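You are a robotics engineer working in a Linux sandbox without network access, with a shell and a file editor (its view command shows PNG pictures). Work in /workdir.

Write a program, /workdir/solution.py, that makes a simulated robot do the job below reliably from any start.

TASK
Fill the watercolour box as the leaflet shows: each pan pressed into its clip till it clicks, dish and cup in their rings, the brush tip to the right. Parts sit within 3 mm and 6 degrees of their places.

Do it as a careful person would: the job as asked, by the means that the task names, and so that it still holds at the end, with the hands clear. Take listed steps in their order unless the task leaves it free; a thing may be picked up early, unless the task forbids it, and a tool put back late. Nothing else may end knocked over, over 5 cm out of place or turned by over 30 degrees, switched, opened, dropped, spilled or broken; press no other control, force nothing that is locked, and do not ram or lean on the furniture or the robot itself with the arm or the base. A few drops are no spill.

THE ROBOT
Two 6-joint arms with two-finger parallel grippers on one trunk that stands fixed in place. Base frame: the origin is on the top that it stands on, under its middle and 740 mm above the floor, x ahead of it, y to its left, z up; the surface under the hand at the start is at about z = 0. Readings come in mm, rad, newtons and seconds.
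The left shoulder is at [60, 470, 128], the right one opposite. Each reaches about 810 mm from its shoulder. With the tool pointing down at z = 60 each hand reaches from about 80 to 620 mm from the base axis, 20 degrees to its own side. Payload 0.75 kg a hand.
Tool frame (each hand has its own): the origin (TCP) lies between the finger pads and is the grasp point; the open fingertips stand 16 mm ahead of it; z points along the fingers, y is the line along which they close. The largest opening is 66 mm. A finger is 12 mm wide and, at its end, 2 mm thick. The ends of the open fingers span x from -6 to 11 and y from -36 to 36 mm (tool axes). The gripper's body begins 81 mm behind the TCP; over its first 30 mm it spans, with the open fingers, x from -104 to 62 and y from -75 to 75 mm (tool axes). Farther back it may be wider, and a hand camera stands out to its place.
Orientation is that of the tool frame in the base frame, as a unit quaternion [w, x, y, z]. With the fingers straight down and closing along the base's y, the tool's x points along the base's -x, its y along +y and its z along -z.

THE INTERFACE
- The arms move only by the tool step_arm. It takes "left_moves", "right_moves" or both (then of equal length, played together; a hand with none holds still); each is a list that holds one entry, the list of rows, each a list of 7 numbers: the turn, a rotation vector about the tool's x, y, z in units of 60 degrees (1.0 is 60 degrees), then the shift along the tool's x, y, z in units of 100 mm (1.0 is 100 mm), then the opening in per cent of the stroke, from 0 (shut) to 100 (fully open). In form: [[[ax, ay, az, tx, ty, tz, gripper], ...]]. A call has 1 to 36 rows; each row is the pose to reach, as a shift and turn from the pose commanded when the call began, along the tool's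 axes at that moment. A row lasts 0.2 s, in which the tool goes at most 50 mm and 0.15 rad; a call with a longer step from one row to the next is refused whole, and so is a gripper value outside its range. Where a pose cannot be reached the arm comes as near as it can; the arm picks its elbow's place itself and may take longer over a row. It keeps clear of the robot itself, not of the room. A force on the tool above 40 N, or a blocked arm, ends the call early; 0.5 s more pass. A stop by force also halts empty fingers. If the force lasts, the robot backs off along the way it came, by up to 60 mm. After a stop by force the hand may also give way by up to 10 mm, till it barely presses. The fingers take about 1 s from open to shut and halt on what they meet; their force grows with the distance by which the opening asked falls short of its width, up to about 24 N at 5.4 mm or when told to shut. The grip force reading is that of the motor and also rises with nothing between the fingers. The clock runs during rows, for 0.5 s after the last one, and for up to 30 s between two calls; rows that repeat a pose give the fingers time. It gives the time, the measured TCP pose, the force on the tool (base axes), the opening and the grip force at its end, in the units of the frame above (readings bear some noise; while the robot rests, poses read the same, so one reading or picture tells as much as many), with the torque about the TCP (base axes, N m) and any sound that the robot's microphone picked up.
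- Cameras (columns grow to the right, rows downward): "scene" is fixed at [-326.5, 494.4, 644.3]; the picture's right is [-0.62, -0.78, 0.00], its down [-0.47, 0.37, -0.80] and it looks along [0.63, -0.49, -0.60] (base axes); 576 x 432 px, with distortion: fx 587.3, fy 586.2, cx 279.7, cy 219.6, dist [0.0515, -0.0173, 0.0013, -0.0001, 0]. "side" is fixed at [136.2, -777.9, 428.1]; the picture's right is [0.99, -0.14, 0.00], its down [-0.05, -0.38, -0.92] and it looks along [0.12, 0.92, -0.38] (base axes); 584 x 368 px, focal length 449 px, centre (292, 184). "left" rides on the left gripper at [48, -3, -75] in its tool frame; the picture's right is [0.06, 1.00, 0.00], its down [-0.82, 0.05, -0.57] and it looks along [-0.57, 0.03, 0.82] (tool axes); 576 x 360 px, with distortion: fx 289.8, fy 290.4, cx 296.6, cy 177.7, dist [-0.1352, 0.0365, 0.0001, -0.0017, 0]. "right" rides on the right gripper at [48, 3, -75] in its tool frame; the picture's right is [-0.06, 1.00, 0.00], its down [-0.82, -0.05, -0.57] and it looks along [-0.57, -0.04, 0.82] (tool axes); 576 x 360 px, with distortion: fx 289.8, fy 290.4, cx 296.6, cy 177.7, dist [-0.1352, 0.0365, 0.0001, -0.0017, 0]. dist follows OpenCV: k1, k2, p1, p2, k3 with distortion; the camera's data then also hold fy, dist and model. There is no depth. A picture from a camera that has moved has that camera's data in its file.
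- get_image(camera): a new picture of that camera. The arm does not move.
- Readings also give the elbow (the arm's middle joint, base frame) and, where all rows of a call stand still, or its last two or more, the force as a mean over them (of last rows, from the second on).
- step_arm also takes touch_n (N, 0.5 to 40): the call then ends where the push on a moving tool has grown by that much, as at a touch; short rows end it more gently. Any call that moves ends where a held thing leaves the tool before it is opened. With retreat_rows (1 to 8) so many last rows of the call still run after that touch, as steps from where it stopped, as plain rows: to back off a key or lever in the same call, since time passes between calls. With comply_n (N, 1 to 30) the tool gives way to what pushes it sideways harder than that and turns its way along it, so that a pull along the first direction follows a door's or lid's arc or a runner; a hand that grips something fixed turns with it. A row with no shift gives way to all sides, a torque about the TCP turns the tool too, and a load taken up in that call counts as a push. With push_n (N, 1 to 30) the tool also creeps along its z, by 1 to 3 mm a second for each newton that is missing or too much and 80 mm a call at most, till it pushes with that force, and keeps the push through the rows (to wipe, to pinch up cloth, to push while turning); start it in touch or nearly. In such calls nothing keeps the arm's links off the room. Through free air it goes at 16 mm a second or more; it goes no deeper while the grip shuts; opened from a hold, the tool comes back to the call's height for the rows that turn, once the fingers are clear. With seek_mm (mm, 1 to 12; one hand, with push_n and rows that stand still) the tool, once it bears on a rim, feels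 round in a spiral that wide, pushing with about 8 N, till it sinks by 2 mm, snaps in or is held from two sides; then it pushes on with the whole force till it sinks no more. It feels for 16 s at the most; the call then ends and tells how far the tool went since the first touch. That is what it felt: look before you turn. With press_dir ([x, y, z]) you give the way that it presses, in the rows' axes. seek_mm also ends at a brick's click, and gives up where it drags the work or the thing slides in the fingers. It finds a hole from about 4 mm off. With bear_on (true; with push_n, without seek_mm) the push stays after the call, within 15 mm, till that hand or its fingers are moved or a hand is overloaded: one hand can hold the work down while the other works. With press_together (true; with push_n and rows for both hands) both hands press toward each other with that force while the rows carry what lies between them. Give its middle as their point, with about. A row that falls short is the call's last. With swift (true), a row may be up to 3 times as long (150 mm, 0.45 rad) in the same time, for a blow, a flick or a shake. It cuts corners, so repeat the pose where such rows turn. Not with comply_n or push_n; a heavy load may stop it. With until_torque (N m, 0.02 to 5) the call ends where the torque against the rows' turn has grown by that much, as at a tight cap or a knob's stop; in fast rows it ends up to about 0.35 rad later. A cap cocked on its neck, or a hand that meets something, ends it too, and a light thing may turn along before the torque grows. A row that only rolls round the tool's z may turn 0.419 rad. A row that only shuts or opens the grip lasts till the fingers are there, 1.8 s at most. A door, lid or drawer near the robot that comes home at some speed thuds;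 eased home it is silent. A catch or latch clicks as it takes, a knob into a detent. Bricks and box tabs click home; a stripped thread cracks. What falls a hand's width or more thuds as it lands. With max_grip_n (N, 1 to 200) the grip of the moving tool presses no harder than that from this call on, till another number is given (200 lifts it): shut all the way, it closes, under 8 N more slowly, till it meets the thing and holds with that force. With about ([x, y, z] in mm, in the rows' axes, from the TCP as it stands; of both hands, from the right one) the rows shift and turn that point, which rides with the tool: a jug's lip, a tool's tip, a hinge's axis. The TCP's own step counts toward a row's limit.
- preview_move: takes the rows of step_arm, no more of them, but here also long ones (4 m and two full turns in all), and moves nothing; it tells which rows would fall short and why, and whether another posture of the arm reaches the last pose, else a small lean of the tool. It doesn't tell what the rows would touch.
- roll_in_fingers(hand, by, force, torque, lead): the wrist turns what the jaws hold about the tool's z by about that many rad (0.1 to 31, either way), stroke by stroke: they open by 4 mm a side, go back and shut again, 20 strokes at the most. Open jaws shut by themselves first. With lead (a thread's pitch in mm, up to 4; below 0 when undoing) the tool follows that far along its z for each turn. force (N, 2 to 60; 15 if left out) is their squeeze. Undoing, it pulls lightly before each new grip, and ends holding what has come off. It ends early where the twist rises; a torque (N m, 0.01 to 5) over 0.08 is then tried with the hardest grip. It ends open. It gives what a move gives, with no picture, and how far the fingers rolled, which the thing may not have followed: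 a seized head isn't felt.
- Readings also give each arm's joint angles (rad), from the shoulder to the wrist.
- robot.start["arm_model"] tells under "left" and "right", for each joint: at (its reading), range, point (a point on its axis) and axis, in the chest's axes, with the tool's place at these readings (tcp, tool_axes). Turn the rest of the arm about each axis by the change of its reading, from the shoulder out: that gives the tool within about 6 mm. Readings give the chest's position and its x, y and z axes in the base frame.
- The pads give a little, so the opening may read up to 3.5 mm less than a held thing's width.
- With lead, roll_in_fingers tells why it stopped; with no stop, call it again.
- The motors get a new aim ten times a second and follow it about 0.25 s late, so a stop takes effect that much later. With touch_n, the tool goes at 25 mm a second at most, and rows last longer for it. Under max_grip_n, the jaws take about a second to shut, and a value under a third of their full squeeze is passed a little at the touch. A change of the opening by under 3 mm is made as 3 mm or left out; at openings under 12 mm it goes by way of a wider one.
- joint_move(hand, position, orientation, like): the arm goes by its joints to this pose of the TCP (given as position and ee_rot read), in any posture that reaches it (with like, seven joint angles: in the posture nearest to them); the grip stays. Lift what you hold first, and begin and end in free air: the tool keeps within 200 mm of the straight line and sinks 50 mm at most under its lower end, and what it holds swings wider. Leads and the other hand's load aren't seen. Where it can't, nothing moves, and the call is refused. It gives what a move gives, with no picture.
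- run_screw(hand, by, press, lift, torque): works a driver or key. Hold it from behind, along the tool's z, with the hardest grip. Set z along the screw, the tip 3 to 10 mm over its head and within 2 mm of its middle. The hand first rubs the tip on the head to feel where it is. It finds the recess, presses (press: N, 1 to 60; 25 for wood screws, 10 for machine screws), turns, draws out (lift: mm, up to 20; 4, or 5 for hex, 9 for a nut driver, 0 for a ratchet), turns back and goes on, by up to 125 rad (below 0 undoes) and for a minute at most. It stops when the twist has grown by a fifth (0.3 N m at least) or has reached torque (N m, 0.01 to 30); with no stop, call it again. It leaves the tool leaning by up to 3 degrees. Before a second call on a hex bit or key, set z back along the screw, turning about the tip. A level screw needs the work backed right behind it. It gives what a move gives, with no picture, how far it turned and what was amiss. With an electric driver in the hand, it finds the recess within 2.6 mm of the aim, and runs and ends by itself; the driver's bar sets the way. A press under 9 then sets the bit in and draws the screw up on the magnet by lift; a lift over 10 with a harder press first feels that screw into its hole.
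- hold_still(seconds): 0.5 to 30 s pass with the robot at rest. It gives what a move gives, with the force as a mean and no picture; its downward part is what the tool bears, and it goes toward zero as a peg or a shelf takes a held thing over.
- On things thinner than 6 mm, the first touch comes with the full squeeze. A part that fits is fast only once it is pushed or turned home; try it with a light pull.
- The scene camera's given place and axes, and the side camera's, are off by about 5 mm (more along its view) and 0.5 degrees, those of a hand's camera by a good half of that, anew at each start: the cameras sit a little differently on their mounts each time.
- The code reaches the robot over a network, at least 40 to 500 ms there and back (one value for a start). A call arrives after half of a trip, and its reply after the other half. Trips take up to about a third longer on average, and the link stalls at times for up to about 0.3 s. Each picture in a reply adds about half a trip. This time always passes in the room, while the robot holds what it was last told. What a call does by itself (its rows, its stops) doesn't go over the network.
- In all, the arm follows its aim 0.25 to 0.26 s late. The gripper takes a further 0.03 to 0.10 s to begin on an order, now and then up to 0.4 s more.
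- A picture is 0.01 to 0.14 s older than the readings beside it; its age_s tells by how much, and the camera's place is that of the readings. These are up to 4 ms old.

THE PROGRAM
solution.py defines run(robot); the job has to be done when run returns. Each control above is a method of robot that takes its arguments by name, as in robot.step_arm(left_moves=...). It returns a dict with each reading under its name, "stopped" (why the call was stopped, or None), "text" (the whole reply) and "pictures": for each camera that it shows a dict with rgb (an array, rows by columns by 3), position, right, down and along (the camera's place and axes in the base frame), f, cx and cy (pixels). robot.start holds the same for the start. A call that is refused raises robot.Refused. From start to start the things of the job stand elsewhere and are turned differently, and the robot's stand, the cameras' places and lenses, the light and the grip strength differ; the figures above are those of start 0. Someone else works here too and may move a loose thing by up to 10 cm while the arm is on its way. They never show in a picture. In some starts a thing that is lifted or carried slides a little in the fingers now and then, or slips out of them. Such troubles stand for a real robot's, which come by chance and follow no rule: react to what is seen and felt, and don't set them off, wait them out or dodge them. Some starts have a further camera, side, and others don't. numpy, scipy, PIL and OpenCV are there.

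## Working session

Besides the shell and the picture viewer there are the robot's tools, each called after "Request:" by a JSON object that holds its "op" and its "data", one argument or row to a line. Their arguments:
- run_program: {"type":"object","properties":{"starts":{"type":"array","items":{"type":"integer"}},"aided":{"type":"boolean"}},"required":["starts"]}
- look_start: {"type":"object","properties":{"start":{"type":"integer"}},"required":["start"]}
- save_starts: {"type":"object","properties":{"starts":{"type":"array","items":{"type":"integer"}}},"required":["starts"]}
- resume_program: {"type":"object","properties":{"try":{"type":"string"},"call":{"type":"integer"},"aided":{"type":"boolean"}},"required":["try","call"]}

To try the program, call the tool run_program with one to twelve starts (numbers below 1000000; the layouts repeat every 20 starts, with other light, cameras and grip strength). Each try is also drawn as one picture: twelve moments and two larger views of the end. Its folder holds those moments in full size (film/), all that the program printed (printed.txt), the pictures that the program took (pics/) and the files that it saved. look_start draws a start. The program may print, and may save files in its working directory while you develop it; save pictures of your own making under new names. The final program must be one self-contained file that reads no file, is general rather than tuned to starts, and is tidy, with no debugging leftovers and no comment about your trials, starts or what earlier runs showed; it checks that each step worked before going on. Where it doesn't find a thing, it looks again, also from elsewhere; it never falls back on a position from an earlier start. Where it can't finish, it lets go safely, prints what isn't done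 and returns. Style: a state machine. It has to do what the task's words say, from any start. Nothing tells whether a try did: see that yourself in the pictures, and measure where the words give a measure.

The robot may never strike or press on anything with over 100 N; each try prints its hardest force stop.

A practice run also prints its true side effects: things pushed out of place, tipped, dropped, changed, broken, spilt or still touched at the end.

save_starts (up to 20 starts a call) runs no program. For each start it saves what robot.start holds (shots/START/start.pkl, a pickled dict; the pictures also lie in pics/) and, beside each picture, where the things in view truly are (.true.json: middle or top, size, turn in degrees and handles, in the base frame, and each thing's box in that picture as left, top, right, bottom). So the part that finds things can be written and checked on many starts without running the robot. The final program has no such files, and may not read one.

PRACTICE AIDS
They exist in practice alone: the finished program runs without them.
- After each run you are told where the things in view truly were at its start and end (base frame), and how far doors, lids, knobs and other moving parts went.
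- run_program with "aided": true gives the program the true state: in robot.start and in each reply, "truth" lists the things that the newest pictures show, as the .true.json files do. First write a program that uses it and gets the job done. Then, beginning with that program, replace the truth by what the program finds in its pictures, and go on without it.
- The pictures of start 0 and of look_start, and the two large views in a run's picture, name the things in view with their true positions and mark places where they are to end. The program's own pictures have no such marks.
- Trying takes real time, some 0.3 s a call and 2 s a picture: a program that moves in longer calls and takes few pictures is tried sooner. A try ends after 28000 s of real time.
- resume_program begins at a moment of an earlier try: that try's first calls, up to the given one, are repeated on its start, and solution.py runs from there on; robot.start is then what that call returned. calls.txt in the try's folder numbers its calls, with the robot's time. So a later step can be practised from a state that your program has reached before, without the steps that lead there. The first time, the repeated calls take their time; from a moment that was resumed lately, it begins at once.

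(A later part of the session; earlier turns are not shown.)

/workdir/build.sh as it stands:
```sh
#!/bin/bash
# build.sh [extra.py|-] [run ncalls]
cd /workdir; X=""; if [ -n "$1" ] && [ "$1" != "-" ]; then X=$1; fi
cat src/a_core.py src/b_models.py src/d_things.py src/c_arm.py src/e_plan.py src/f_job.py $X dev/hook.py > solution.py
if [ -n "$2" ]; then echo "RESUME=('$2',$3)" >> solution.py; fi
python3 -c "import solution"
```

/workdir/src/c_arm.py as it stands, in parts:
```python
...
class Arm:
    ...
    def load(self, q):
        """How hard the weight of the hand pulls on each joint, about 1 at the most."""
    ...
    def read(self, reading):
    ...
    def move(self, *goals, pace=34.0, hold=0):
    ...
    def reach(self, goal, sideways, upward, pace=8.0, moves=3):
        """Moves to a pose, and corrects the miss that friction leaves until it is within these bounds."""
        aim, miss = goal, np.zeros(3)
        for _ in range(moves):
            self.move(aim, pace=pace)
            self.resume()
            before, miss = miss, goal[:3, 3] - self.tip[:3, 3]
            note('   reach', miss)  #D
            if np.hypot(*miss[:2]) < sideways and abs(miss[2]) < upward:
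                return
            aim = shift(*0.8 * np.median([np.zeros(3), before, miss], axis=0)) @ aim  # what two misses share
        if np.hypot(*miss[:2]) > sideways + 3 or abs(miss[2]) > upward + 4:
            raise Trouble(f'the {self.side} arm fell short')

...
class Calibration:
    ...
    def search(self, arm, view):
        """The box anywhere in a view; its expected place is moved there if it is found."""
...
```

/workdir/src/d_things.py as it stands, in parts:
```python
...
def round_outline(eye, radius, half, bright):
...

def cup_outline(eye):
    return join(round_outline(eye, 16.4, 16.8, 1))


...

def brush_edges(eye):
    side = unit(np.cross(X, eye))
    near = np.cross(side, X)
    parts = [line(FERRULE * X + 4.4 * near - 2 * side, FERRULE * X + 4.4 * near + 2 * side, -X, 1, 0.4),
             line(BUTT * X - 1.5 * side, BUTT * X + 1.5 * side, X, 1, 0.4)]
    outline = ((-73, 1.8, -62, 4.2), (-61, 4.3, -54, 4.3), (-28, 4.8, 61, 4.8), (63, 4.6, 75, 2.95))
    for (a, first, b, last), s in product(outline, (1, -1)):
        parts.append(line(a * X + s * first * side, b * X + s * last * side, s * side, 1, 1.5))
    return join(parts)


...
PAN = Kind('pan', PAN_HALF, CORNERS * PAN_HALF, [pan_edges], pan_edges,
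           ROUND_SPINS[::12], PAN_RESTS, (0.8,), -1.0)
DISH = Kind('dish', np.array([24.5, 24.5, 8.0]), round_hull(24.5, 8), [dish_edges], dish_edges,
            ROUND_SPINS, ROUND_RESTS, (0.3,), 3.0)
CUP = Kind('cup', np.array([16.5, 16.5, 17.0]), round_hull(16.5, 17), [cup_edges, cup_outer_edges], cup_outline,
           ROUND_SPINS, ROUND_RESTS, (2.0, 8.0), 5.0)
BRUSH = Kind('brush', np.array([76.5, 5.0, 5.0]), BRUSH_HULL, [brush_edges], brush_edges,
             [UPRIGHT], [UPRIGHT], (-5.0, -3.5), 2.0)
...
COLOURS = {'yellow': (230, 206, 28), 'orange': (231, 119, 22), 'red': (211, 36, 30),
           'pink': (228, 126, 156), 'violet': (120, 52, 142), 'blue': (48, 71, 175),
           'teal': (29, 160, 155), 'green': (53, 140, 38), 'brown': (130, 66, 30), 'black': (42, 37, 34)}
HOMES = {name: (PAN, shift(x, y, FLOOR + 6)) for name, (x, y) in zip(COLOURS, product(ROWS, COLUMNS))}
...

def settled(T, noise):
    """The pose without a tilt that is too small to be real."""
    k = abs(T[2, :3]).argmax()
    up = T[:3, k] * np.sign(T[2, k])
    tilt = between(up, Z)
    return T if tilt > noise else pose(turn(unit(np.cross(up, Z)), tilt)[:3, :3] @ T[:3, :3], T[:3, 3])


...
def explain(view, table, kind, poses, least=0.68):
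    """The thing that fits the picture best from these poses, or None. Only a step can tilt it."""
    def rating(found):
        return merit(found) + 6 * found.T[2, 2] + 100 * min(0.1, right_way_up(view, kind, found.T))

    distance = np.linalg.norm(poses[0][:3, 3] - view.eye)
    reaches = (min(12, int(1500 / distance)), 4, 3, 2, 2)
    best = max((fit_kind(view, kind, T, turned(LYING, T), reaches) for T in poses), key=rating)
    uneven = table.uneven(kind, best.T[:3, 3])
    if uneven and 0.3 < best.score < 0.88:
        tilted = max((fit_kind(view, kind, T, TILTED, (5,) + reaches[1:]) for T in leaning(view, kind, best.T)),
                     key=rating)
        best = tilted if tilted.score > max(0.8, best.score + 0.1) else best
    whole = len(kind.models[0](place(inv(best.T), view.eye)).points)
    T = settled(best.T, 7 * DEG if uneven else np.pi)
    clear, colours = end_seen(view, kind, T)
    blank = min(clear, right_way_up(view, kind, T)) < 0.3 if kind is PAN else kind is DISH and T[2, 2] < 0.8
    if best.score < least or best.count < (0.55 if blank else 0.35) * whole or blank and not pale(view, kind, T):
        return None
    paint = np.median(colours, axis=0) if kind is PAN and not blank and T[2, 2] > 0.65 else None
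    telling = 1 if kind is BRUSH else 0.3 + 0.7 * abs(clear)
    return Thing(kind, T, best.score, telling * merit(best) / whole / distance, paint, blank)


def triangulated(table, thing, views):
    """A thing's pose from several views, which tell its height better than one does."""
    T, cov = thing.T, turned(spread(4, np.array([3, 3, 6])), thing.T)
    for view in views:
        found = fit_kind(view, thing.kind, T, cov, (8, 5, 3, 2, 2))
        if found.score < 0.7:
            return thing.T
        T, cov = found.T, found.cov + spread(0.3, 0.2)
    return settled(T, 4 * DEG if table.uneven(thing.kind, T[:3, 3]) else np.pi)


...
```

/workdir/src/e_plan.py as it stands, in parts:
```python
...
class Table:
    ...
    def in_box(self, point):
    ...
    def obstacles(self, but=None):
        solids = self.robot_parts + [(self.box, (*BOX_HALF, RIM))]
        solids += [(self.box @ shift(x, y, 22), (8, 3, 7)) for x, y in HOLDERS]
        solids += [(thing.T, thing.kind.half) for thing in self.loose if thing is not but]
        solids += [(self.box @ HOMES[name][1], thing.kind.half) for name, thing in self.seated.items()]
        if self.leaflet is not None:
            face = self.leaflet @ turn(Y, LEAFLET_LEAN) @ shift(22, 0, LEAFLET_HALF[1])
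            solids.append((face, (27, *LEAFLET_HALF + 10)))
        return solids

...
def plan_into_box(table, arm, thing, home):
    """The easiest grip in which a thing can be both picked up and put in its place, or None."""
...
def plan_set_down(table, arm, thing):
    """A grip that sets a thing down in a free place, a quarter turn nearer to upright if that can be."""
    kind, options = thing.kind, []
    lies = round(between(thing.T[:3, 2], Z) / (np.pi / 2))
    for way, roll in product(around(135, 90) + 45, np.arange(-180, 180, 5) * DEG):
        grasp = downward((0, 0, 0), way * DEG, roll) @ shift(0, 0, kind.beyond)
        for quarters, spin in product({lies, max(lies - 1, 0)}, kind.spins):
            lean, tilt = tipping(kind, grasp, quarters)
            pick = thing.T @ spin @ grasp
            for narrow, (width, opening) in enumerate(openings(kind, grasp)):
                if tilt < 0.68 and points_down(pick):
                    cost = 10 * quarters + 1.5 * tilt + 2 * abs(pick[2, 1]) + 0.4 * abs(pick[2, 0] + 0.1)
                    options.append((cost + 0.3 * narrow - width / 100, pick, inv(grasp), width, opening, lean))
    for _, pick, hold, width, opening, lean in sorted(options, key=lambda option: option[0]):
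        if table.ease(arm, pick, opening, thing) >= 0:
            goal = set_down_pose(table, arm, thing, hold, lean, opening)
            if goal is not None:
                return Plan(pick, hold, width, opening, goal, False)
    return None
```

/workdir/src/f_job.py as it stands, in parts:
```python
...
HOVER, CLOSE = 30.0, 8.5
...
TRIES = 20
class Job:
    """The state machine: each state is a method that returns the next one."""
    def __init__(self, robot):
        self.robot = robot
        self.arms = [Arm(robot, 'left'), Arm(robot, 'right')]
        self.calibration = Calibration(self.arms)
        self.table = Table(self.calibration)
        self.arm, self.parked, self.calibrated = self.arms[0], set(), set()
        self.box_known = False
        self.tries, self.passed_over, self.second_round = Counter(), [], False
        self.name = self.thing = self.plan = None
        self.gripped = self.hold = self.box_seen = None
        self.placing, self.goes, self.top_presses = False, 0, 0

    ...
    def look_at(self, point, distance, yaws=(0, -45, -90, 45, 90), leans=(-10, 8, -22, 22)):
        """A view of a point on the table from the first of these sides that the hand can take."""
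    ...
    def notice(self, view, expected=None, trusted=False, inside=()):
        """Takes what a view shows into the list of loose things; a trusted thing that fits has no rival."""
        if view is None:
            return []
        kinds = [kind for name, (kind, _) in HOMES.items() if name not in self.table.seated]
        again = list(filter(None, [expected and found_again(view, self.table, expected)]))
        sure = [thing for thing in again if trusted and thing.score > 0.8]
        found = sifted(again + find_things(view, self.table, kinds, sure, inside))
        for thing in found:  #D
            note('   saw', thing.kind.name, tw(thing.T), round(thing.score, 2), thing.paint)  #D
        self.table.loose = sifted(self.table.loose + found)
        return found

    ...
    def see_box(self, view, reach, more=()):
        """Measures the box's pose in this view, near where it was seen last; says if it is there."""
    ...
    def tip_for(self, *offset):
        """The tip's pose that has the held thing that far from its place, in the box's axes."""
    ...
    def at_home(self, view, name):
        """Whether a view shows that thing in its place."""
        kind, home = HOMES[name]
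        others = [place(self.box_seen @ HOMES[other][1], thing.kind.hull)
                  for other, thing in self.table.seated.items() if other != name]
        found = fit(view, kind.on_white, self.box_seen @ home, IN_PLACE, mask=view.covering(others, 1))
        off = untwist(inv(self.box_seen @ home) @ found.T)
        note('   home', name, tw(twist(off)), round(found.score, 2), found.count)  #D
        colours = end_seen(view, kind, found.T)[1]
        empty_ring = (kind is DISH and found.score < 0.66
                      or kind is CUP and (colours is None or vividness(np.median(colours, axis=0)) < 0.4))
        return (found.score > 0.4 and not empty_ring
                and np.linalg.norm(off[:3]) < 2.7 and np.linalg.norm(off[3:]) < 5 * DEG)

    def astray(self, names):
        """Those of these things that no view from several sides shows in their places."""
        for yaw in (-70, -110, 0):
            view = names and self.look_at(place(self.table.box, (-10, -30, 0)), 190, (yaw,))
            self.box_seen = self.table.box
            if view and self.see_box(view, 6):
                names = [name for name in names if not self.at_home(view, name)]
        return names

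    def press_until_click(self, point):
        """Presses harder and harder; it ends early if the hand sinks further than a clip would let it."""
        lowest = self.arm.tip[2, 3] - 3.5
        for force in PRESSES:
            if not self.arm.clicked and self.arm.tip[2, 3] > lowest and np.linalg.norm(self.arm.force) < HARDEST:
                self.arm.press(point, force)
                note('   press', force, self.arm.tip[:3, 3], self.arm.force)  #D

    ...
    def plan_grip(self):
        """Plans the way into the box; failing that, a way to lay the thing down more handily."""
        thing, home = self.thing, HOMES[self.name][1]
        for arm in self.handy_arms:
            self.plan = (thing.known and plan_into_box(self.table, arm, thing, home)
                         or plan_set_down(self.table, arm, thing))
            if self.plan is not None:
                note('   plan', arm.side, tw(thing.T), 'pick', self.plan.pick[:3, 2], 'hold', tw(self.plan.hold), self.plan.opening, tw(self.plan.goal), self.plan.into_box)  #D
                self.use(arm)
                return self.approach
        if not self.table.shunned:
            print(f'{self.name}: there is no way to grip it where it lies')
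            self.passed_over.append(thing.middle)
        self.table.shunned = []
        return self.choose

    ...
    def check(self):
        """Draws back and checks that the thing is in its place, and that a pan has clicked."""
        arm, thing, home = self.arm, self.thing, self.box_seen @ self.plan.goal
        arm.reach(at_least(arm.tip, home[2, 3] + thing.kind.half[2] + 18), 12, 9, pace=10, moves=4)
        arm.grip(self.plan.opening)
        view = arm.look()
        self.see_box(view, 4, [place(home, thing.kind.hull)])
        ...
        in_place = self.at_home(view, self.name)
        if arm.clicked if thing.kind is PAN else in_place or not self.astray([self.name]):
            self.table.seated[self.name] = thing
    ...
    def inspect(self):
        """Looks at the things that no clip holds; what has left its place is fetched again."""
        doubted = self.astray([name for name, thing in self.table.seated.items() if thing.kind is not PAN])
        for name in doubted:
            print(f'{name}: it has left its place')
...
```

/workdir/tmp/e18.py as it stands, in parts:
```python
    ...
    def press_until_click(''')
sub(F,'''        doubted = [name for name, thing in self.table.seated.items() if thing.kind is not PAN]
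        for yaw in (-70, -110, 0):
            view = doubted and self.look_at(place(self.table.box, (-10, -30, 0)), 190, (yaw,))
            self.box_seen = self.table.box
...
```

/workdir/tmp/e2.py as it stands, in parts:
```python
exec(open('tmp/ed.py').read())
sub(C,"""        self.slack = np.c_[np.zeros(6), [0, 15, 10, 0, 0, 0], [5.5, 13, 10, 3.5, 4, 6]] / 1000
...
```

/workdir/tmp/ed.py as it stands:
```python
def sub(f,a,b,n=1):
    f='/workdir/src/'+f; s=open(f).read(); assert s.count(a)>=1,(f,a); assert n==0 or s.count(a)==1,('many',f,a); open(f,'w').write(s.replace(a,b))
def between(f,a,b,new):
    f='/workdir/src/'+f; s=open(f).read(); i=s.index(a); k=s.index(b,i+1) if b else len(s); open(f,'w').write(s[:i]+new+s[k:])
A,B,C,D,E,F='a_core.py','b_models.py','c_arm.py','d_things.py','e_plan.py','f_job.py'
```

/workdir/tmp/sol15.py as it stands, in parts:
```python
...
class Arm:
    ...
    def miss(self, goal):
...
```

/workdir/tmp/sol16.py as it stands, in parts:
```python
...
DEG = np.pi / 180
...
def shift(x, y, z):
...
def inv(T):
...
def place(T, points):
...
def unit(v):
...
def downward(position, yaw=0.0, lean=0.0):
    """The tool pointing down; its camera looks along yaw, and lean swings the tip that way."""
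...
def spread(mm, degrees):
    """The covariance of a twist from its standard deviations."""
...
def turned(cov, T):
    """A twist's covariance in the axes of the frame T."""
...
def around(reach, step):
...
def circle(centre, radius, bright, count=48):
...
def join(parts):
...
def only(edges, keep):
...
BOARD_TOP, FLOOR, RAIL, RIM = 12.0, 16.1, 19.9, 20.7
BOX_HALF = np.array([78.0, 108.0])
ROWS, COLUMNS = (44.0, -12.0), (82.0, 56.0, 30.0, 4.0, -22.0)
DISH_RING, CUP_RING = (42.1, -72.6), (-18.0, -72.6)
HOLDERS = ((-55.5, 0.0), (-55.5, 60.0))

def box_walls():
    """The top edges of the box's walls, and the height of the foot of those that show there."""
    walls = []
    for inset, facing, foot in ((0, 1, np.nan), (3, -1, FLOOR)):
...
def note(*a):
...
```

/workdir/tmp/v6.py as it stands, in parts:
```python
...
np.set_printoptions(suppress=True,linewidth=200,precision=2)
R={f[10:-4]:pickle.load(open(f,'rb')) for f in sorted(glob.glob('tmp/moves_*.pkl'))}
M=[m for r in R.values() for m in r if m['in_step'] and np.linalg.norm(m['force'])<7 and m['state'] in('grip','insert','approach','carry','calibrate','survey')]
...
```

View /workdir/tmp/o.png

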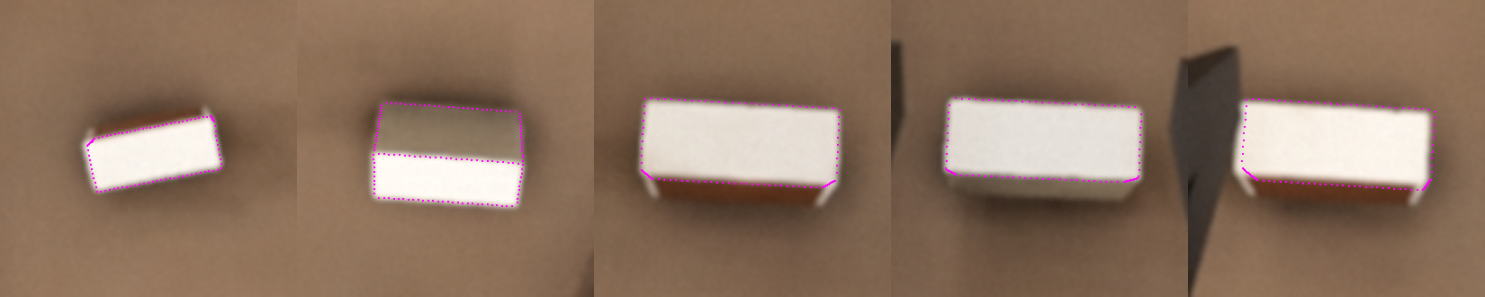

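```bash
cd /workdir; export OMP_NUM_THREADS=1 OPENBLAS_NUM_THREADS=1; cp -r src src_old5; cat > tmp/e3.py <<'E'
exec(open('tmp/ed.py').read())
# reach stops when it bears on something
sub(C,"""            if np.hypot(*miss[:2]) < sideways and abs(miss[2]) < upward:
                return
""","""            if np.hypot(*miss[:2]) < sideways and abs(miss[2]) < upward or np.linalg.norm(self.force) > 20:
                break
""")
# trusted
sub(F,"""        sure = [thing for thing in again if trusted and thing.score > 0.8]
""","""        sure = [thing for thing in again
                if trusted and (thing.score > 0.8 or expected.side_views and expected.score > 0.9)]
""")
# cup
between(D,"def cup_outline(eye):","def brush_edges(eye):",'''CUP_MOUTH, CUP_LIP = circle(16.8 * Z, 15.4, 1, 90), circle(16.8 * Z, 16.4, 1, 90)


def cup_edges(eye, lip=CUP_MOUTH):
    """The copper mirrors the table where it is seen at a glance, so there only the lip counts."""
    outline, facing = join(round_outline(eye, 16.4, 16.8, 1)), unit(eye - 17 * Z)[2]
    if facing < 0.2:
        return outline
    wall = only(outline, (outline.points[:, 2] < 14) & (facing < 0.8))
    return join([lip, wall])


def cup_outer_edges(eye):
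    return cup_edges(eye, CUP_LIP._replace(bright=0 * CUP_LIP.bright))


''')
sub(D,"[cup_edges, cup_outer_edges], cup_outline,","[cup_edges, cup_outer_edges], lambda eye: CUP_LIP,")
sub(D,'''def settled(T, noise):
    """The pose without a tilt that is too small to be real."""
    k = abs(T[2, :3]).argmax()
''','''def settled(kind, T, noise):
    """The pose without a tilt that is too small to be real; the cup's outline hardly tells its tilt."""
    k, noise = abs(T[2, :3]).argmax(), max(noise, 18 * DEG * (kind is CUP))
''')
sub(D,"settled(best.T, 7 * DEG if uneven else np.pi)","settled(kind, best.T, 7 * DEG if uneven else np.pi)")
sub(D,"return settled(T, 4 * DEG","return settled(thing.kind, T, 4 * DEG")
sub(D,"""        best = tilted if tilted.score > max(0.8, best.score + 0.1) else best
""","""        if tilted.score > max(0.8, best.score + 0.1) and settled(kind, tilted.T, 0) is tilted.T:
            best = tilted
""")
sub(D,"""    T, cov = thing.T, turned(spread(4, np.array([3, 3, 6])), thing.T)
""","""    sway = 0.3 if thing.kind is CUP else 3
    T, cov = thing.T, turned(spread(4, np.array([sway, sway, 6])), thing.T)
""")
sub(F,'''        """Plans the way into the box; failing that, a way to lay the thing down more handily."""
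        thing, home = self.thing, HOMES[self.name][1]
        for arm in self.handy_arms:
            self.plan = (thing.known and plan_into_box(self.table, arm, thing, home)
                         or plan_set_down(self.table, arm, thing))
''','''        """Plans the way into the box; failing that, a way to lay the thing down more handily.
        A cup that may stand askew is first stood on the board."""
        thing, home = self.thing, HOMES[self.name][1]
        askew = thing.kind is CUP and (self.table.in_box(thing.middle) or 0.5 < thing.T[2, 2] < 0.99)
        for arm in self.handy_arms:
            self.plan = (thing.known and not askew and plan_into_box(self.table, arm, thing, home)
                         or plan_set_down(self.table, arm, thing))
''')
sub(F,"""                and np.linalg.norm(off[:3]) < 2.7 and np.linalg.norm(off[3:]) < 5 * DEG)
""","""                and np.linalg.norm(off[:3]) < (2.0 if kind in (DISH, CUP) else 2.7)
                and np.linalg.norm(off[3:]) < 5 * DEG)
""")
between(F,"    def astray(self, names):","    def press_until_click(",'''    def stays_home(self, name, lead):
        """Whether views from several sides show a thing in its place, by so many more than don't."""
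        votes = 0
        for yaw in (-60, -150, 30):
            if abs(votes) < lead or votes == -1:
                view = self.look_at(place(self.table.box, HOMES[name][1][:3, 3]), 170, (yaw, yaw + 30), (5, -10))
                self.box_seen = self.table.box
                if view and self.see_box(view, 6):
                    votes += 1 if self.at_home(view, name) else -1
        return votes > 0

''')
sub(F,"in_place or not self.astray([self.name])","in_place or self.stays_home(self.name, 2)")
sub(F,"""        doubted = self.astray([name for name, thing in self.table.seated.items() if thing.kind is not PAN])
""","""        doubted = [name for name, thing in self.table.seated.items()
                   if thing.kind is not PAN and not self.stays_home(name, 1)]
""")
# the box as obstacles
sub(B,"""

def box_walls():""","""
# The box as blocks, each by its middle and half its size: floor, rim, clips, rings and brush holders.
BOX_BLOCKS = [((0, 0, 0), (*BOX_HALF, FLOOR))]
BOX_BLOCKS += [((x * 76.5, y * 106.5, 0), (*np.where((x, y), 1.5, BOX_HALF), RIM))
               for x, y in ((1, 0), (-1, 0), (0, 1), (0, -1))]
BOX_BLOCKS += [((x, 30, 0), (19, 68, RIM)) for x in ROWS]
BOX_BLOCKS += [((*DISH_RING, 0), (28, 28, RIM)), ((*CUP_RING, 0), (20, 20, RIM))]
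BOX_BLOCKS += [((x, y, 22), (8, 3, 7)) for x, y in HOLDERS]


def box_walls():""")
sub(E,"""        solids = self.robot_parts + [(self.box, (*BOX_HALF, RIM))]
        solids += [(self.box @ shift(x, y, 22), (8, 3, 7)) for x, y in HOLDERS]
""","""        solids = self.robot_parts + [(self.box @ shift(*middle), half) for middle, half in BOX_BLOCKS]
""")
sub(E,"""    for way, roll in product(around(135, 90) + 45, np.arange(-180, 180, 5) * DEG):
        grasp = downward((0, 0, 0), way * DEG, roll) @ shift(0, 0, kind.beyond)
""","""    stations = (0, 20, -20, 40) if kind is BRUSH else (0,)
    for along, way, roll in product(stations, around(135, 90) + 45, np.arange(-180, 180, 5) * DEG):
        grasp = downward((along, 0, 0), way * DEG, roll) @ shift(0, 0, kind.beyond)
""")
sub(E,"""                    options.append((cost + 0.3 * narrow - width / 100, pick, inv(grasp), width, opening, lean))
""","""                    cost += 0.3 * narrow + (abs(along) - width) / 100
                    options.append((cost, pick, inv(grasp), width, opening, lean))
""")
E
python3 tmp/e3.py; ./build.sh; cat tmp/r1.py | head -50
```

```text
exec(open('tmp/lib.py').read())
NAMES={'pan':'paint pan','dish':'porcelain mixing dish','cup':'copper water cup','brush':'pocket brush'}
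for run in sys.argv[1:]:
    C,arms,V,truth=cached(run); tb=Table(C); tb.views=[v for i,v in V.items() if i<=56][2:]; tb.find_board_and_leaflet()
    t0=[t for t in truth if 'paint box' in t['name']][0]; W=C.box@inv(shift(*t0['centre'][:2],0)@turn(Z,(t0['yaw']+90)*DEG))
    n=bad=0; allT=[]; found=set(); t1=time.time()
    for i,v in V.items():
        if i>260: break
        if i<20 or 29<i<47: continue
        if i>56 and v.width<31: continue
        for f in find_things(v,tb,[PAN,DISH,CUP,BRUSH]):
            n+=1; c=[(np.hypot(*(place(W,t['centre'])-f.middle)[:2]),k,t) for k,t in enumerate(v.truth) if t['name']==NAMES[f.kind.name]]
            d,_,t=min(c,default=(99,0,None)); tilt=between(f.T[:3,2],Z)/DEG
            if d>8 or abs(tilt-t['tilt'])>25 and f.kind is not BRUSH:
                bad+=1; print('  ',run,i,f.kind.name,f.middle.round(),round(tilt),round(f.score,2),'q',round(f.quality*1e3,1),'el',round(unit(v.eye-f.middle)[2],2),f.paint,'|',round(d),t and (t['centre'],t['tilt']))
            elif i<=56: found.add(tuple(t['centre']))
    print(run,n,bad,'survey found',len(found),round(time.time()-t1),flush=True)
```

```bash
cd /workdir; export OMP_NUM_THREADS=1 OPENBLAS_NUM_THREADS=1; python3 - <<'E'
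exec(open('tmp/ed.py').read())
sub(F,"if abs(votes) < lead or votes == -1:","if -2 < votes < lead:")
import pickle,glob,numpy as np
for f in sorted(glob.glob('tmp/moves_*.pkl')):
    M=pickle.load(open(f,'rb')); a=np.array([np.linalg.norm(m['force']) for m in M if m['state'] in('approach','carry','grip','survey','calibrate')]); print(f,np.percentile(a,[50,90,99,100]).round(1))
E
cat > dev/cock.py <<'E'


# ---- development only: first puts dish, cup and brush beside their places, to practise the checks
_insert=Job.insert; _COCK=set()
def _cocking_insert(s):
    if s.thing.kind is PAN or s.name in _COCK: return _insert(s)
    _COCK.add(s.name); rng=np.random.default_rng(int(abs(s.arms[0].home.sum())*1e4)+len(_COCK)); arm=s.arm
    a=rng.uniform(0,6.28); r=rng.uniform(3,6); off=r*np.array([np.cos(a),np.sin(a)])
    if s.name=='brush': off=np.array([np.sign(off[0])*(r+3),0])
    s.placing,s.top_presses,arm.clicked=True,0,False; note('== INJECTED MISS',off)
    arm.reach(s.tip_for(*off,CLOSE+(4 if s.name=='brush' else 0)),1.0,2.5,pace=10); arm.move(s.tip_for(*off,4 if s.name!='brush' else 8),pace=2,hold=1)
    return s.release
_cocking_insert.__name__='insert'; Job.insert=_cocking_insert
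E
./build.sh dev/cock.py
```

```text
tmp/moves_015_start2.pkl [ 3.1  5.9  9.5 10. ]
tmp/moves_015_start3.pkl [3.  6.7 9.2 9.7]
tmp/moves_015_start5.pkl [3.  6.3 8.2 8.9]
tmp/moves_015_start7.pkl [ 3.   6.   9.3 11. ]
tmp/moves_015_start8.pkl [ 2.7  5.9  9.1 11.7]
tmp/moves_015_start9.pkl [ 3.   5.3  8.6 10.3]
tmp/moves_016_start11.pkl [ 4.2  8.2 13.  13.3]
tmp/moves_016_start12.pkl [3.1 5.7 8.5 8.7]
tmp/moves_016_start16.pkl [2.9 5.3 7.8 9.1]
tmp/moves_016_start19.pkl [ 3.5  7.5 16.3 35.5]
tmp/moves_016_start28.pkl [ 3.2  6.9 10.9 11.3]
```

```bash
cd /workdir; cat >> dev/cock.py <<'E'
_jinit=Job.__init__
def _no_pans(s,robot):
    _jinit(s,robot); s.second_round=True
    for n in COLOURS: s.tries[n]=TRIES
Job.__init__=_no_pans
E
./build.sh dev/cock.py
```

```text
(no output)
```

Request:
{"op": "run_program", "data": {
  "starts": [12,35,51,44,27,66,73,38],
  "aided": true
}}

```text
start 12: the program ran to its end; ended at 324 s after 144 calls; force stops 0; side effects: none; picture: runs/017_start12/film.png
truly, at the start (base frame, mm): porcelain mixing dish middle [365.0, -151.0, 20.0], turned -176.0 degrees; copper water cup middle [271.0, -328.0, 29.0], turned -5.0 degrees; pocket brush middle [175.0, -247.0, 23.0], turned -90.0 degrees; paint pan middle [255.0, 211.0, 18.0], turned -86.0 degrees; paint pan middle [185.0, 263.0, 18.0], turned -88.0 degrees; paint pan middle [365.0, 46.0, 18.0], turned 48.0 degrees; paint pan middle [185.0, 159.0, 18.0], turned -85.0 degrees; paint pan middle [323.0, 278.0, 18.0], turned 35.0 degrees; paint pan middle [364.0, 181.0, 18.0], turned -10.0 degrees; paint pan middle [185.0, 315.0, 18.0], turned -95.0 degrees; paint pan middle [262.0, 247.0, 18.0], turned -94.0 degrees; paint pan middle [185.0, 211.0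, 18.0], turned -92.0 degrees; paint pan middle [255.0, 159.0, 18.0], turned -90.0 degrees; enamel paint box middle [245.0, 10.0, 20.0], turned -90.0 degrees; watercolour ware board middle [270.0, 10.0, 12.0], turned -90.0 degrees; watercolour box leaflet middle [536.0, -20.0, 133.0], turned -89.0 degrees
truly, at the end (base frame, mm): porcelain mixing dish middle [288.0, -63.0, 24.0], turned -179.0 degrees; copper water cup middle [226.0, -64.0, 36.0], turned -7.0 degrees; pocket brush middle [190.0, 26.0, 27.0], turned -90.0 degrees; paint pan middle [255.0, 211.0, 18.0], turned -86.0 degrees; paint pan middle [185.0, 263.0, 18.0], turned -88.0 degrees; paint pan middle [365.0, 46.0, 18.0], turned 48.0 degrees; paint pan middle [185.0, 159.0, 18.0], turned -85.0 degrees; paint pan middle [323.0, 278.0, 18.0], turned 35.0 degrees; paint pan middle [364.0, 181.0, 18.0], turned -10.0 degrees; paint pan middle [185.0, 315.0, 18.0], turned -95.0 degrees; paint pan middle [262.0, 247.0, 18.0], turned -94.0 degrees; paint pan middle [185.0, 211.0, 18.0], turned -92.0 degrees; paint pan middle [255.0, 159.0, 18.0], turned -90.0 degrees
dish: it is not seated yet
Not done: yellow, orange, red, pink, violet, blue, teal, green, brown, black

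start 35: the program ran to its end; ended at 423 s after 203 calls; force stops 0; side effects: none; picture: runs/017_start35/film.png
truly, at the start (base frame, mm): porcelain mixing dish middle [441.0, -184.0, 20.0], turned -117.0 degrees; copper water cup middle [434.0, -328.0, 29.0], turned 111.0 degrees; pocket brush middle [226.0, -296.0, 23.0], turned -90.0 degrees; paint pan middle [287.0, 177.0, 18.0], turned 93.0 degrees; paint pan middle [202.0, 223.0, 18.0], turned 3.0 degrees; paint pan middle [375.0, 109.0, 18.0], turned -95.0 degrees; paint pan middle [235.0, 109.0, 18.0], turned -85.0 degrees; paint pan middle [339.0, 338.0, 10.0], turned 92.0 degrees; paint pan middle [438.0, 168.0, 18.0], turned 18.0 degrees; paint pan middle [225.0, 335.0, 6.0], turned -172.0 degrees; paint pan middle [288.0, 243.0, 18.0], turned 37.0 degrees; paint pan middle [235.0, 161.0, 18.0], turned -92.0 degrees; paint pan middle [305.0, 109.0, 18.0], turned -90.0 degrees; enamel paint box middle [295.0, -40.0, 20.0], turned -90.0 degrees; watercolour ware board middle [320.0, -40.0, 12.0], turned -90.0 degrees; watercolour box leaflet middle [604.0, -21.0, 133.0], turned -89.0 degrees
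truly, at the end (base frame, mm): porcelain mixing dish middle [337.0, -112.0, 24.0], turned -126.0 degrees; copper water cup middle [277.0, -113.0, 33.0], turned 126.0 degrees; pocket brush middle [240.0, -23.0, 27.0], turned -90.0 degrees; paint pan middle [287.0, 177.0, 18.0], turned 93.0 degrees; paint pan middle [202.0, 223.0, 18.0], turned 3.0 degrees; paint pan middle [375.0, 109.0, 18.0], turned -95.0 degrees; paint pan middle [235.0, 109.0, 18.0], turned -85.0 degrees; paint pan middle [339.0, 338.0, 10.0], turned 92.0 degrees; paint pan middle [438.0, 168.0, 18.0], turned 18.0 degrees; paint pan middle [225.0, 335.0, 6.0], turned -172.0 degrees; paint pan middle [288.0, 243.0, 18.0], turned 37.0 degrees; paint pan middle [235.0, 161.0, 18.0], turned -92.0 degrees; paint pan middle [305.0, 109.0, 18.0], turned -90.0 degrees; enamel paint box middle [295.0, -40.0, 20.0], turned -90.0 degrees; watercolour ware board middle [320.0, -40.0, 12.0], turned -90.0 degrees
dish: it is not seated yet
cup: it is not seated yet
brush: it is not seated yet
Not done: yellow, orange, red, pink, violet, blue, teal, green, brown, black

start 51: the program ran to its end; ended at 319 s after 145 calls; force stops 0; side effects: none; picture: runs/017_start51/film.png
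truly, at the start (base frame, mm): porcelain mixing dish middle [360.0, -237.0, 20.0], turned -128.0 degrees; copper water cup middle [411.0, -342.0, 29.0], turned -164.0 degrees; pocket brush middle [226.0, -296.0, 23.0], turned -90.0 degrees; paint pan middle [305.0, 161.0, 18.0], turned -86.0 degrees; paint pan middle [238.0, 228.0, 18.0], turned 79.0 degrees; paint pan middle [408.0, 2.0, 18.0], turned 34.0 degrees; paint pan middle [210.0, 114.0, 18.0], turned -132.0 degrees; paint pan middle [336.0, 256.0, 18.0], turned 42.0 degrees; paint pan middle [455.0, 143.0, 18.0], turned 27.0 degrees; paint pan middle [235.0, 265.0, 18.0], turned -95.0 degrees; paint pan middle [305.0, 213.0, 18.0], turned -93.0 degrees; paint pan middle [235.0, 161.0, 18.0], turned -92.0 degrees; paint pan middle [321.0, 96.0, 18.0], turned 116.0 degrees; enamel paint box middle [295.0, -40.0, 20.0], turned -90.0 degrees; watercolour ware board middle [320.0, -40.0, 12.0], turned -90.0 degrees; watercolour box leaflet middle [590.0, -38.0, 133.0], turned -88.0 degrees
truly, at the end (base frame, mm): porcelain mixing dish middle [337.0, -113.0, 24.0], turned -120.0 degrees; copper water cup middle [278.0, -114.0, 36.0], turned -156.0 degrees; pocket brush middle [240.0, -23.0, 27.0], turned -90.0 degrees; paint pan middle [305.0, 161.0, 18.0], turned -86.0 degrees; paint pan middle [238.0, 228.0, 18.0], turned 79.0 degrees; paint pan middle [408.0, 2.0, 18.0], turned 34.0 degrees; paint pan middle [210.0, 114.0, 18.0], turned -132.0 degrees; paint pan middle [336.0, 256.0, 18.0], turned 42.0 degrees; paint pan middle [455.0, 143.0, 18.0], turned 27.0 degrees; paint pan middle [235.0, 265.0, 18.0], turned -95.0 degrees; paint pan middle [305.0, 213.0, 18.0], turned -93.0 degrees; paint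 pan middle [235.0, 161.0, 18.0], turned -92.0 degrees; paint pan middle [321.0, 96.0, 18.0], turned 116.0 degrees; enamel paint box middle [295.0, -40.0, 20.0], turned -90.0 degrees; watercolour ware board middle [320.0, -40.0, 12.0], turned -90.0 degrees
dish: it is not seated yet
Not done: yellow, orange, red, pink, violet, blue, teal, green, brown, black

start 44: the program ran to its end; ended at 354 s after 175 calls; force stops 0; side effects: none; picture: runs/017_start44/film.png
truly, at the start (base frame, mm): porcelain mixing dish middle [309.0, -170.0, 20.0], turned -110.0 degrees; copper water cup middle [218.0, -251.0, 29.0], turned 77.0 degrees; pocket brush middle [126.0, -246.0, 23.0], turned -90.0 degrees; paint pan middle [267.0, 195.0, 18.0], turned -137.0 degrees; paint pan middle [50.0, 266.0, 6.0], turned -164.0 degrees; paint pan middle [306.0, 102.0, 18.0], turned -23.0 degrees; paint pan middle [83.0, 174.0, 18.0], turned 160.0 degrees; paint pan middle [305.0, 347.0, 18.0], turned 136.0 degrees; paint pan middle [337.0, 218.0, 18.0], turned -43.0 degrees; paint pan middle [140.0, 330.0, 18.0], turned -122.0 degrees; paint pan middle [227.0, 271.0, 18.0], turned -81.0 degrees; paint pan middle [135.0, 211.0, 18.0], turned -92.0 degrees; paint pan middle [206.0, 175.0, 18.0], turned 22.0 degrees; watercolour ware board middle [220.0, 10.0, 12.0], turned -90.0 degrees; enamel paint box middle [195.0, 10.0, 20.0], turned -90.0 degrees; watercolour box leaflet middle [507.0, -68.0, 133.0], turned -89.0 degrees
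truly, at the end (base frame, mm): porcelain mixing dish middle [237.0, -62.0, 24.0], turned -49.0 degrees; copper water cup middle [177.0, -63.0, 36.0], turned 82.0 degrees; pocket brush middle [132.0, 28.0, 33.0], turned -90.0 degrees; paint pan middle [267.0, 195.0, 18.0], turned -137.0 degrees; paint pan middle [50.0, 266.0, 6.0], turned -164.0 degrees; paint pan middle [306.0, 102.0, 18.0], turned -23.0 degrees; paint pan middle [83.0, 174.0, 18.0], turned 160.0 degrees; paint pan middle [305.0, 347.0, 18.0], turned 136.0 degrees; paint pan middle [337.0, 218.0, 18.0], turned -43.0 degrees; paint pan middle [140.0, 330.0, 18.0], turned -122.0 degrees; paint pan middle [227.0, 271.0, 18.0], turned -81.0 degrees; paint pan middle [135.0, 211.0, 18.0], turned -92.0 degrees; paint pan middle [206.0, 175.0, 18.0], turned 22.0 degrees
brush: it has left its place
Not done: yellow, orange, red, pink, violet, blue, teal, green, brown, black, brush

start 27: the program ran to its end; ended at 338 s after 183 calls; force stops 0; side effects: none; picture: runs/017_start27/film.png
truly, at the start (base frame, mm): porcelain mixing dish middle [394.0, -165.0, 20.0], turned 167.0 degrees; copper water cup middle [407.0, -302.0, 29.0], turned -30.0 degrees; pocket brush middle [226.0, -246.0, 23.0], turned -90.0 degrees; paint pan middle [261.0, 177.0, 18.0], turned -6.0 degrees; paint pan middle [135.0, 292.0, 6.0], turned 119.0 degrees; paint pan middle [375.0, 159.0, 18.0], turned -95.0 degrees; paint pan middle [162.0, 150.0, 6.0], turned 55.0 degrees; paint pan middle [397.0, 355.0, 18.0], turned 31.0 degrees; paint pan middle [375.0, 211.0, 18.0], turned -91.0 degrees; paint pan middle [249.0, 397.0, 6.0], turned 129.0 degrees; paint pan middle [305.0, 263.0, 18.0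], turned -93.0 degrees; paint pan middle [199.0, 234.0, 18.0], turned 100.0 degrees; paint pan middle [305.0, 159.0, 18.0], turned -90.0 degrees; enamel paint box middle [295.0, 10.0, 20.0], turned -90.0 degrees; watercolour ware board middle [320.0, 10.0, 12.0], turned -90.0 degrees; watercolour box leaflet middle [605.0, -3.0, 133.0], turned -93.0 degrees
truly, at the end (base frame, mm): porcelain mixing dish middle [337.0, -63.0, 24.0], turned 163.0 degrees; copper water cup middle [277.0, -63.0, 35.0], turned -29.0 degrees; pocket brush middle [240.0, 28.0, 27.0], turned -90.0 degrees; paint pan middle [261.0, 177.0, 18.0], turned -6.0 degrees; paint pan middle [135.0, 292.0, 6.0], turned 119.0 degrees; paint pan middle [375.0, 159.0, 18.0], turned -95.0 degrees; paint pan middle [162.0, 150.0, 6.0], turned 55.0 degrees; paint pan middle [397.0, 355.0, 18.0], turned 31.0 degrees; paint pan middle [375.0, 211.0, 18.0], turned -91.0 degrees; paint pan middle [249.0, 397.0, 6.0], turned 129.0 degrees; paint pan middle [305.0, 263.0, 18.0], turned -93.0 degrees; paint pan middle [199.0, 234.0, 18.0], turned 100.0 degrees; paint pan middle [305.0, 159.0, 18.0], turned -90.0 degrees
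dish: it is not seated yet
brush: it is not seated yet
Not done: yellow, orange, red, pink, violet, blue, teal, green, brown, black

start 66: the program ran to its end; ended at 353 s after 175 calls; force stops 0; side effects: none; picture: runs/017_start66/film.png
truly, at the start (base frame, mm): porcelain mixing dish middle [399.0, -275.0, 20.0], turned -98.0 degrees; copper water cup middle [374.0, -378.0, 29.0], turned 37.0 degrees; pocket brush middle [226.0, -346.0, 23.0], turned -90.0 degrees; paint pan middle [305.0, 111.0, 18.0], turned -86.0 degrees; paint pan middle [134.0, 134.0, 6.0], turned -62.0 degrees; paint pan middle [352.0, 50.0, 18.0], turned 55.0 degrees; paint pan middle [184.0, 27.0, 18.0], turned 50.0 degrees; paint pan middle [340.0, 225.0, 18.0], turned 29.0 degrees; paint pan middle [367.0, 99.0, 18.0], turned 86.0 degrees; paint pan middle [152.0, 244.0, 10.0], turned 141.0 degrees; paint pan middle [305.0, 163.0, 18.0], turned -93.0 degrees; paint pan middle [146.0, 77.0, 6.0], turned 52.0 degrees; paint pan middle [305.0, 59.0, 18.0], turned -90.0 degrees; enamel paint box middle [295.0, -90.0, 20.0], turned -90.0 degrees; watercolour ware board middle [320.0, -90.0, 12.0], turned -90.0 degrees; watercolour box leaflet middle [580.0, -78.0, 133.0], turned -91.0 degrees
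truly, at the end (base frame, mm): porcelain mixing dish middle [337.0, -164.0, 24.0], turned -33.0 degrees; copper water cup middle [277.0, -163.0, 33.0], turned 51.0 degrees; pocket brush middle [240.0, -72.0, 27.0], turned -91.0 degrees; paint pan middle [305.0, 111.0, 18.0], turned -86.0 degrees; paint pan middle [134.0, 134.0, 6.0], turned -62.0 degrees; paint pan middle [352.0, 50.0, 18.0], turned 55.0 degrees; paint pan middle [184.0, 27.0, 18.0], turned 50.0 degrees; paint pan middle [340.0, 225.0, 18.0], turned 29.0 degrees; paint pan middle [367.0, 99.0, 18.0], turned 86.0 degrees; paint pan middle [152.0, 244.0, 10.0], turned 141.0 degrees; paint pan middle [305.0, 163.0, 18.0], turned -93.0 degrees; paint pan middle [146.0, 77.0, 6.0], turned 52.0 degrees; paint pan middle [305.0, 59.0, 18.0], turned -90.0 degrees; enamel paint box middle [296.0, -91.0, 20.0], turned -90.0 degrees; watercolour ware board middle [320.0, -90.0, 12.0], turned -90.0 degrees
dish: it is not seated yet
brush: it is not seated yet
Not done: yellow, orange, red, pink, violet, blue, teal, green, brown, black

start 73: the program ran to its end; ended at 327 s after 168 calls; force stops 0; side effects: none; picture: runs/017_start73/film.png
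truly, at the start (base frame, mm): porcelain mixing dish middle [430.0, -157.0, 20.0], turned 144.0 degrees; copper water cup middle [347.0, -279.0, 29.0], turned 106.0 degrees; pocket brush middle [226.0, -296.0, 23.0], turned -90.0 degrees; paint pan middle [305.0, 161.0, 18.0], turned -86.0 degrees; paint pan middle [126.0, 207.0, 6.0], turned -141.0 degrees; paint pan middle [366.0, 114.0, 18.0], turned 96.0 degrees; paint pan middle [153.0, 50.0, 10.0], turned 48.0 degrees; paint pan middle [375.0, 265.0, 18.0], turned -94.0 degrees; paint pan middle [375.0, 161.0, 18.0], turned -91.0 degrees; paint pan middle [174.0, 290.0, 14.0], turned -53.0 degrees; paint pan middle [292.0, 207.0, 18.0], turned -43.0 degrees; paint pan middle [189.0, 154.0, 18.0], turned 8.0 degrees; paint pan middle [275.0, 109.0, 18.0], turned -120.0 degrees; enamel paint box middle [295.0, -40.0, 20.0], turned -90.0 degrees; watercolour ware board middle [320.0, -40.0, 12.0], turned -90.0 degrees; watercolour box leaflet middle [587.0, -92.0, 133.0], turned -92.0 degrees
truly, at the end (base frame, mm): porcelain mixing dish middle [339.0, -112.0, 24.0], turned 57.0 degrees; copper water cup middle [278.0, -112.0, 36.0], turned 111.0 degrees; pocket brush middle [243.0, -21.0, 27.0], turned -91.0 degrees; paint pan middle [305.0, 161.0, 18.0], turned -86.0 degrees; paint pan middle [126.0, 207.0, 6.0], turned -141.0 degrees; paint pan middle [366.0, 114.0, 18.0], turned 96.0 degrees; paint pan middle [153.0, 50.0, 10.0], turned 48.0 degrees; paint pan middle [375.0, 265.0, 18.0], turned -94.0 degrees; paint pan middle [375.0, 161.0, 18.0], turned -91.0 degrees; paint pan middle [173.0, 290.0, 14.0], turned -53.0 degrees; paint pan middle [292.0, 207.0, 18.0], turned -43.0 degrees; paint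 pan middle [189.0, 154.0, 18.0], turned 8.0 degrees; paint pan middle [275.0, 109.0, 18.0], turned -120.0 degrees; enamel paint box middle [297.0, -39.0, 20.0], turned -91.0 degrees; watercolour ware board middle [320.0, -40.0, 12.0], turned -90.0 degrees
dish: it is not seated yet
brush: it is not seated yet
Not done: yellow, orange, red, pink, violet, blue, teal, green, brown, black

start 38: the program ran to its end; ended at 304 s after 160 calls; force stops 0; side effects: none; picture: runs/017_start38/film.png
truly, at the start (base frame, mm): porcelain mixing dish middle [384.0, -244.0, 20.0], turned 51.0 degrees; copper water cup middle [390.0, -317.0, 29.0], turned 73.0 degrees; pocket brush middle [225.0, -297.0, 23.0], turned -90.0 degrees; paint pan middle [283.0, 187.0, 18.0], turned -103.0 degrees; paint pan middle [181.0, 218.0, 18.0], turned -118.0 degrees; paint pan middle [404.0, 58.0, 18.0], turned -72.0 degrees; paint pan middle [161.0, 118.0, 6.0], turned -75.0 degrees; paint pan middle [397.0, 262.0, 18.0], turned -27.0 degrees; paint pan middle [399.0, 171.0, 18.0], turned -119.0 degrees; paint pan middle [255.0, 327.0, 11.0], turned 38.0 degrees; paint pan middle [331.0, 216.0, 18.0], turned -179.0 degrees; paint pan middle [191.0, 174.0, 18.0], turned -124.0 degrees; paint pan middle [277.0, 99.0, 18.0], turned 96.0 degrees; enamel paint box middle [295.0, -40.0, 20.0], turned -90.0 degrees; watercolour ware board middle [320.0, -40.0, 12.0], turned -90.0 degrees; watercolour box leaflet middle [596.0, -70.0, 133.0], turned -92.0 degrees
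truly, at the end (base frame, mm): porcelain mixing dish middle [338.0, -114.0, 24.0], turned 52.0 degrees; copper water cup middle [280.0, -112.0, 36.0], turned 77.0 degrees; pocket brush middle [241.0, -21.0, 27.0], turned -90.0 degrees; paint pan middle [283.0, 187.0, 18.0], turned -103.0 degrees; paint pan middle [181.0, 218.0, 18.0], turned -118.0 degrees; paint pan middle [404.0, 58.0, 18.0], turned -72.0 degrees; paint pan middle [161.0, 118.0, 6.0], turned -75.0 degrees; paint pan middle [397.0, 262.0, 18.0], turned -27.0 degrees; paint pan middle [399.0, 171.0, 18.0], turned -119.0 degrees; paint pan middle [255.0, 330.0, 6.0], turned 35.0 degrees; paint pan middle [331.0, 216.0, 18.0], turned -179.0 degrees; paint pan middle [191.0, 174.0, 18.0], turned -124.0 degrees; paint pan middle [277.0, 99.0, 18.0], turned 96.0 degrees; enamel paint box middle [296.0, -41.0, 20.0], turned -90.0 degrees; watercolour ware board middle [320.0, -40.0, 12.0], turned -90.0 degrees
dish: it is not seated yet
brush: it is not seated yet
Not done: yellow, orange, red, pink, violet, blue, teal, green, brown, black
```

```bash
cd /workdir; export OMP_NUM_THREADS=1 OPENBLAS_NUM_THREADS=1; python3 - <<'E'
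import glob,re,pickle
for f in sorted(glob.glob('runs/017_*')):
    st,log=pickle.load(open(f+'/log.pkl','rb')); print(f)
    for l in open(f+'/dbg.txt'):
        if '] == ' in l and 'INJ' not in l: state=l.split('== ')[1].split()[0]
        m=re.search(r' home (cup) ',l)
        if m:
            c=int(l[1:].split()[0]); t=[t for t in log[c-1][2]['truth'] if m[1] in t['name']]
            print('  ',c,state[:3],re.sub(' +',' ',l.split('home')[1].strip()),[(x['centre'][2],x['tilt']) for x in t])
E
(for r in 12 35 51 44; do python3 tmp/cache.py 017_start$r; done) & (for r in 27 66 73 38; do python3 tmp/cache.py 017_start$r; done); wait
```

```text
runs/017_start12
   114 che cup [ 0.87 1.73 0.93 -0.39 0.16 -0. ] 0.86 77 [(36.0, 12)]
   116 che cup [ 0.78 0.02 0.73 -0.07 -0.17 -0. ] 0.6 54 [(36.0, 12)]
   118 che cup [-0.85 0.72 0.81 -0.44 0.53 -0.01] 0.61 55 [(36.0, 12)]
   141 ins cup [ 0.77 0.11 0.45 0.17 -0.19 -0. ] 0.51 46 [(36.0, 12)]
runs/017_start27
   119 che cup [ 1.93 -0.13 -0.59 -0.06 0.22 0. ] 0.6 54 [(36.0, 13)]
   121 che cup [ 1.12 -0.25 0.3 0.14 0.26 0. ] 0.5 45 [(36.0, 13)]
   123 che cup [-0.3 1.38 0.5 -0.03 0.82 -0. ] 0.4 36 [(36.0, 13)]
   126 che cup [ 1.44 -0.41 0.48 -0.12 -0.1 0. ] 0.45 34 [(36.0, 13)]
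   180 ins cup [ 1.82 0.82 0.12 -0.03 0. 0. ] 0.57 51 [(35.0, 10)]
runs/017_start35
   113 che cup [-1.14 -1.68 0.74 0.18 -0.29 -0. ] 0.98 88 [(36.0, 11)]
   115 che cup [-0.73 -0.86 0.28 -0.12 -0.83 -0.01] 0.61 55 [(36.0, 11)]
   117 che cup [-2.54 -0.75 0.05 0.56 -1.6 -0. ] 0.62 56 [(36.0, 11)]
   120 che cup [-0.42 -2.22 0.61 0.46 -0.48 -0. ] 0.63 54 [(36.0, 11)]
   154 che cup [-0.63 -0.27 1.44 0.01 -0.36 -0.01] 0.6 54 [(33.0, 0)]
   200 ins cup [-0.01 -0.12 -0.27 -1.25 0.65 0.02] 0.71 64 [(33.0, 0)]
runs/017_start38
   109 che cup [-1.58 -0.34 -0.74 0.15 -0.37 0. ] 0.81 73 [(36.0, 16)]
   157 ins cup [ 0.03 0.12 1. 0.06 -0.91 -0. ] 0.64 58 [(36.0, 15)]
runs/017_start44
   87 che cup [ 2.35 -0.38 0.38 0.13 0.64 -0. ] 0.67 60 [(36.0, 11)]
   89 che cup [ 1.86 -0.22 0.64 0.16 0.36 -0. ] 0.54 49 [(36.0, 11)]
   91 che cup [ 0.48 0.86 0.81 0.26 0.78 -0.01] 0.61 55 [(36.0, 11)]
   120 ins cup [ 1.88 -0.23 0.46 0.09 0.31 0. ] 0.54 49 [(36.0, 11)]
   169 ins cup [ 1.97 -0.19 0.36 0.05 0.34 0. ] 0.53 48 [(36.0, 11)]
   171 ins cup [ 0.64 1.05 0.82 -0.07 1.3 -0.02] 0.76 68 [(36.0, 11)]
   174 ins cup [ 1.87 0.24 0.66 -0.22 0. 0. ] 0.46 35 [(36.0, 11)]
runs/017_start51
   118 che cup [-1.15 1.47 -0.31 -0.6 -0.3 0. ] 0.72 65 [(36.0, 12)]
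   142 ins cup [ 0.71 0.62 0.54 -0.27 -0.05 -0. ] 0.59 53 [(36.0, 12)]
runs/017_start66
   117 che cup [ 1.3 -1.95 1.13 0.16 0.15 -0. ] 0.99 89 [(35.0, 10)]
   120 che cup [ 2.2 -0.9 -0.33 0.33 0.74 0. ] 0.63 57 [(35.0, 10)]
   122 che cup [ 0.19 -1.11 0.98 1.14 0.77 -0.01] 0.78 70 [(35.0, 10)]
   125 che cup [ 0.88 -0.87 0.53 0.06 -0.38 0. ] 0.42 33 [(35.0, 10)]
   172 ins cup [-0.07 0.52 -0.25 -1.09 0.64 -0.02] 0.7 63 [(33.0, 0)]
runs/017_start73
   114 che cup [-0.16 1.73 0.27 -0.54 0.02 -0. ] 0.64 58 [(36.0, 12)]
   165 ins cup [ 0.3 0.67 0.94 -0.13 -0.38 -0. ] 0.53 48 [(36.0, 11)]
017_start12 48
017_start27 58
017_start35 62
017_start66 59
017_start51 47
017_start73 52
017_start38 51
017_start44 64
```

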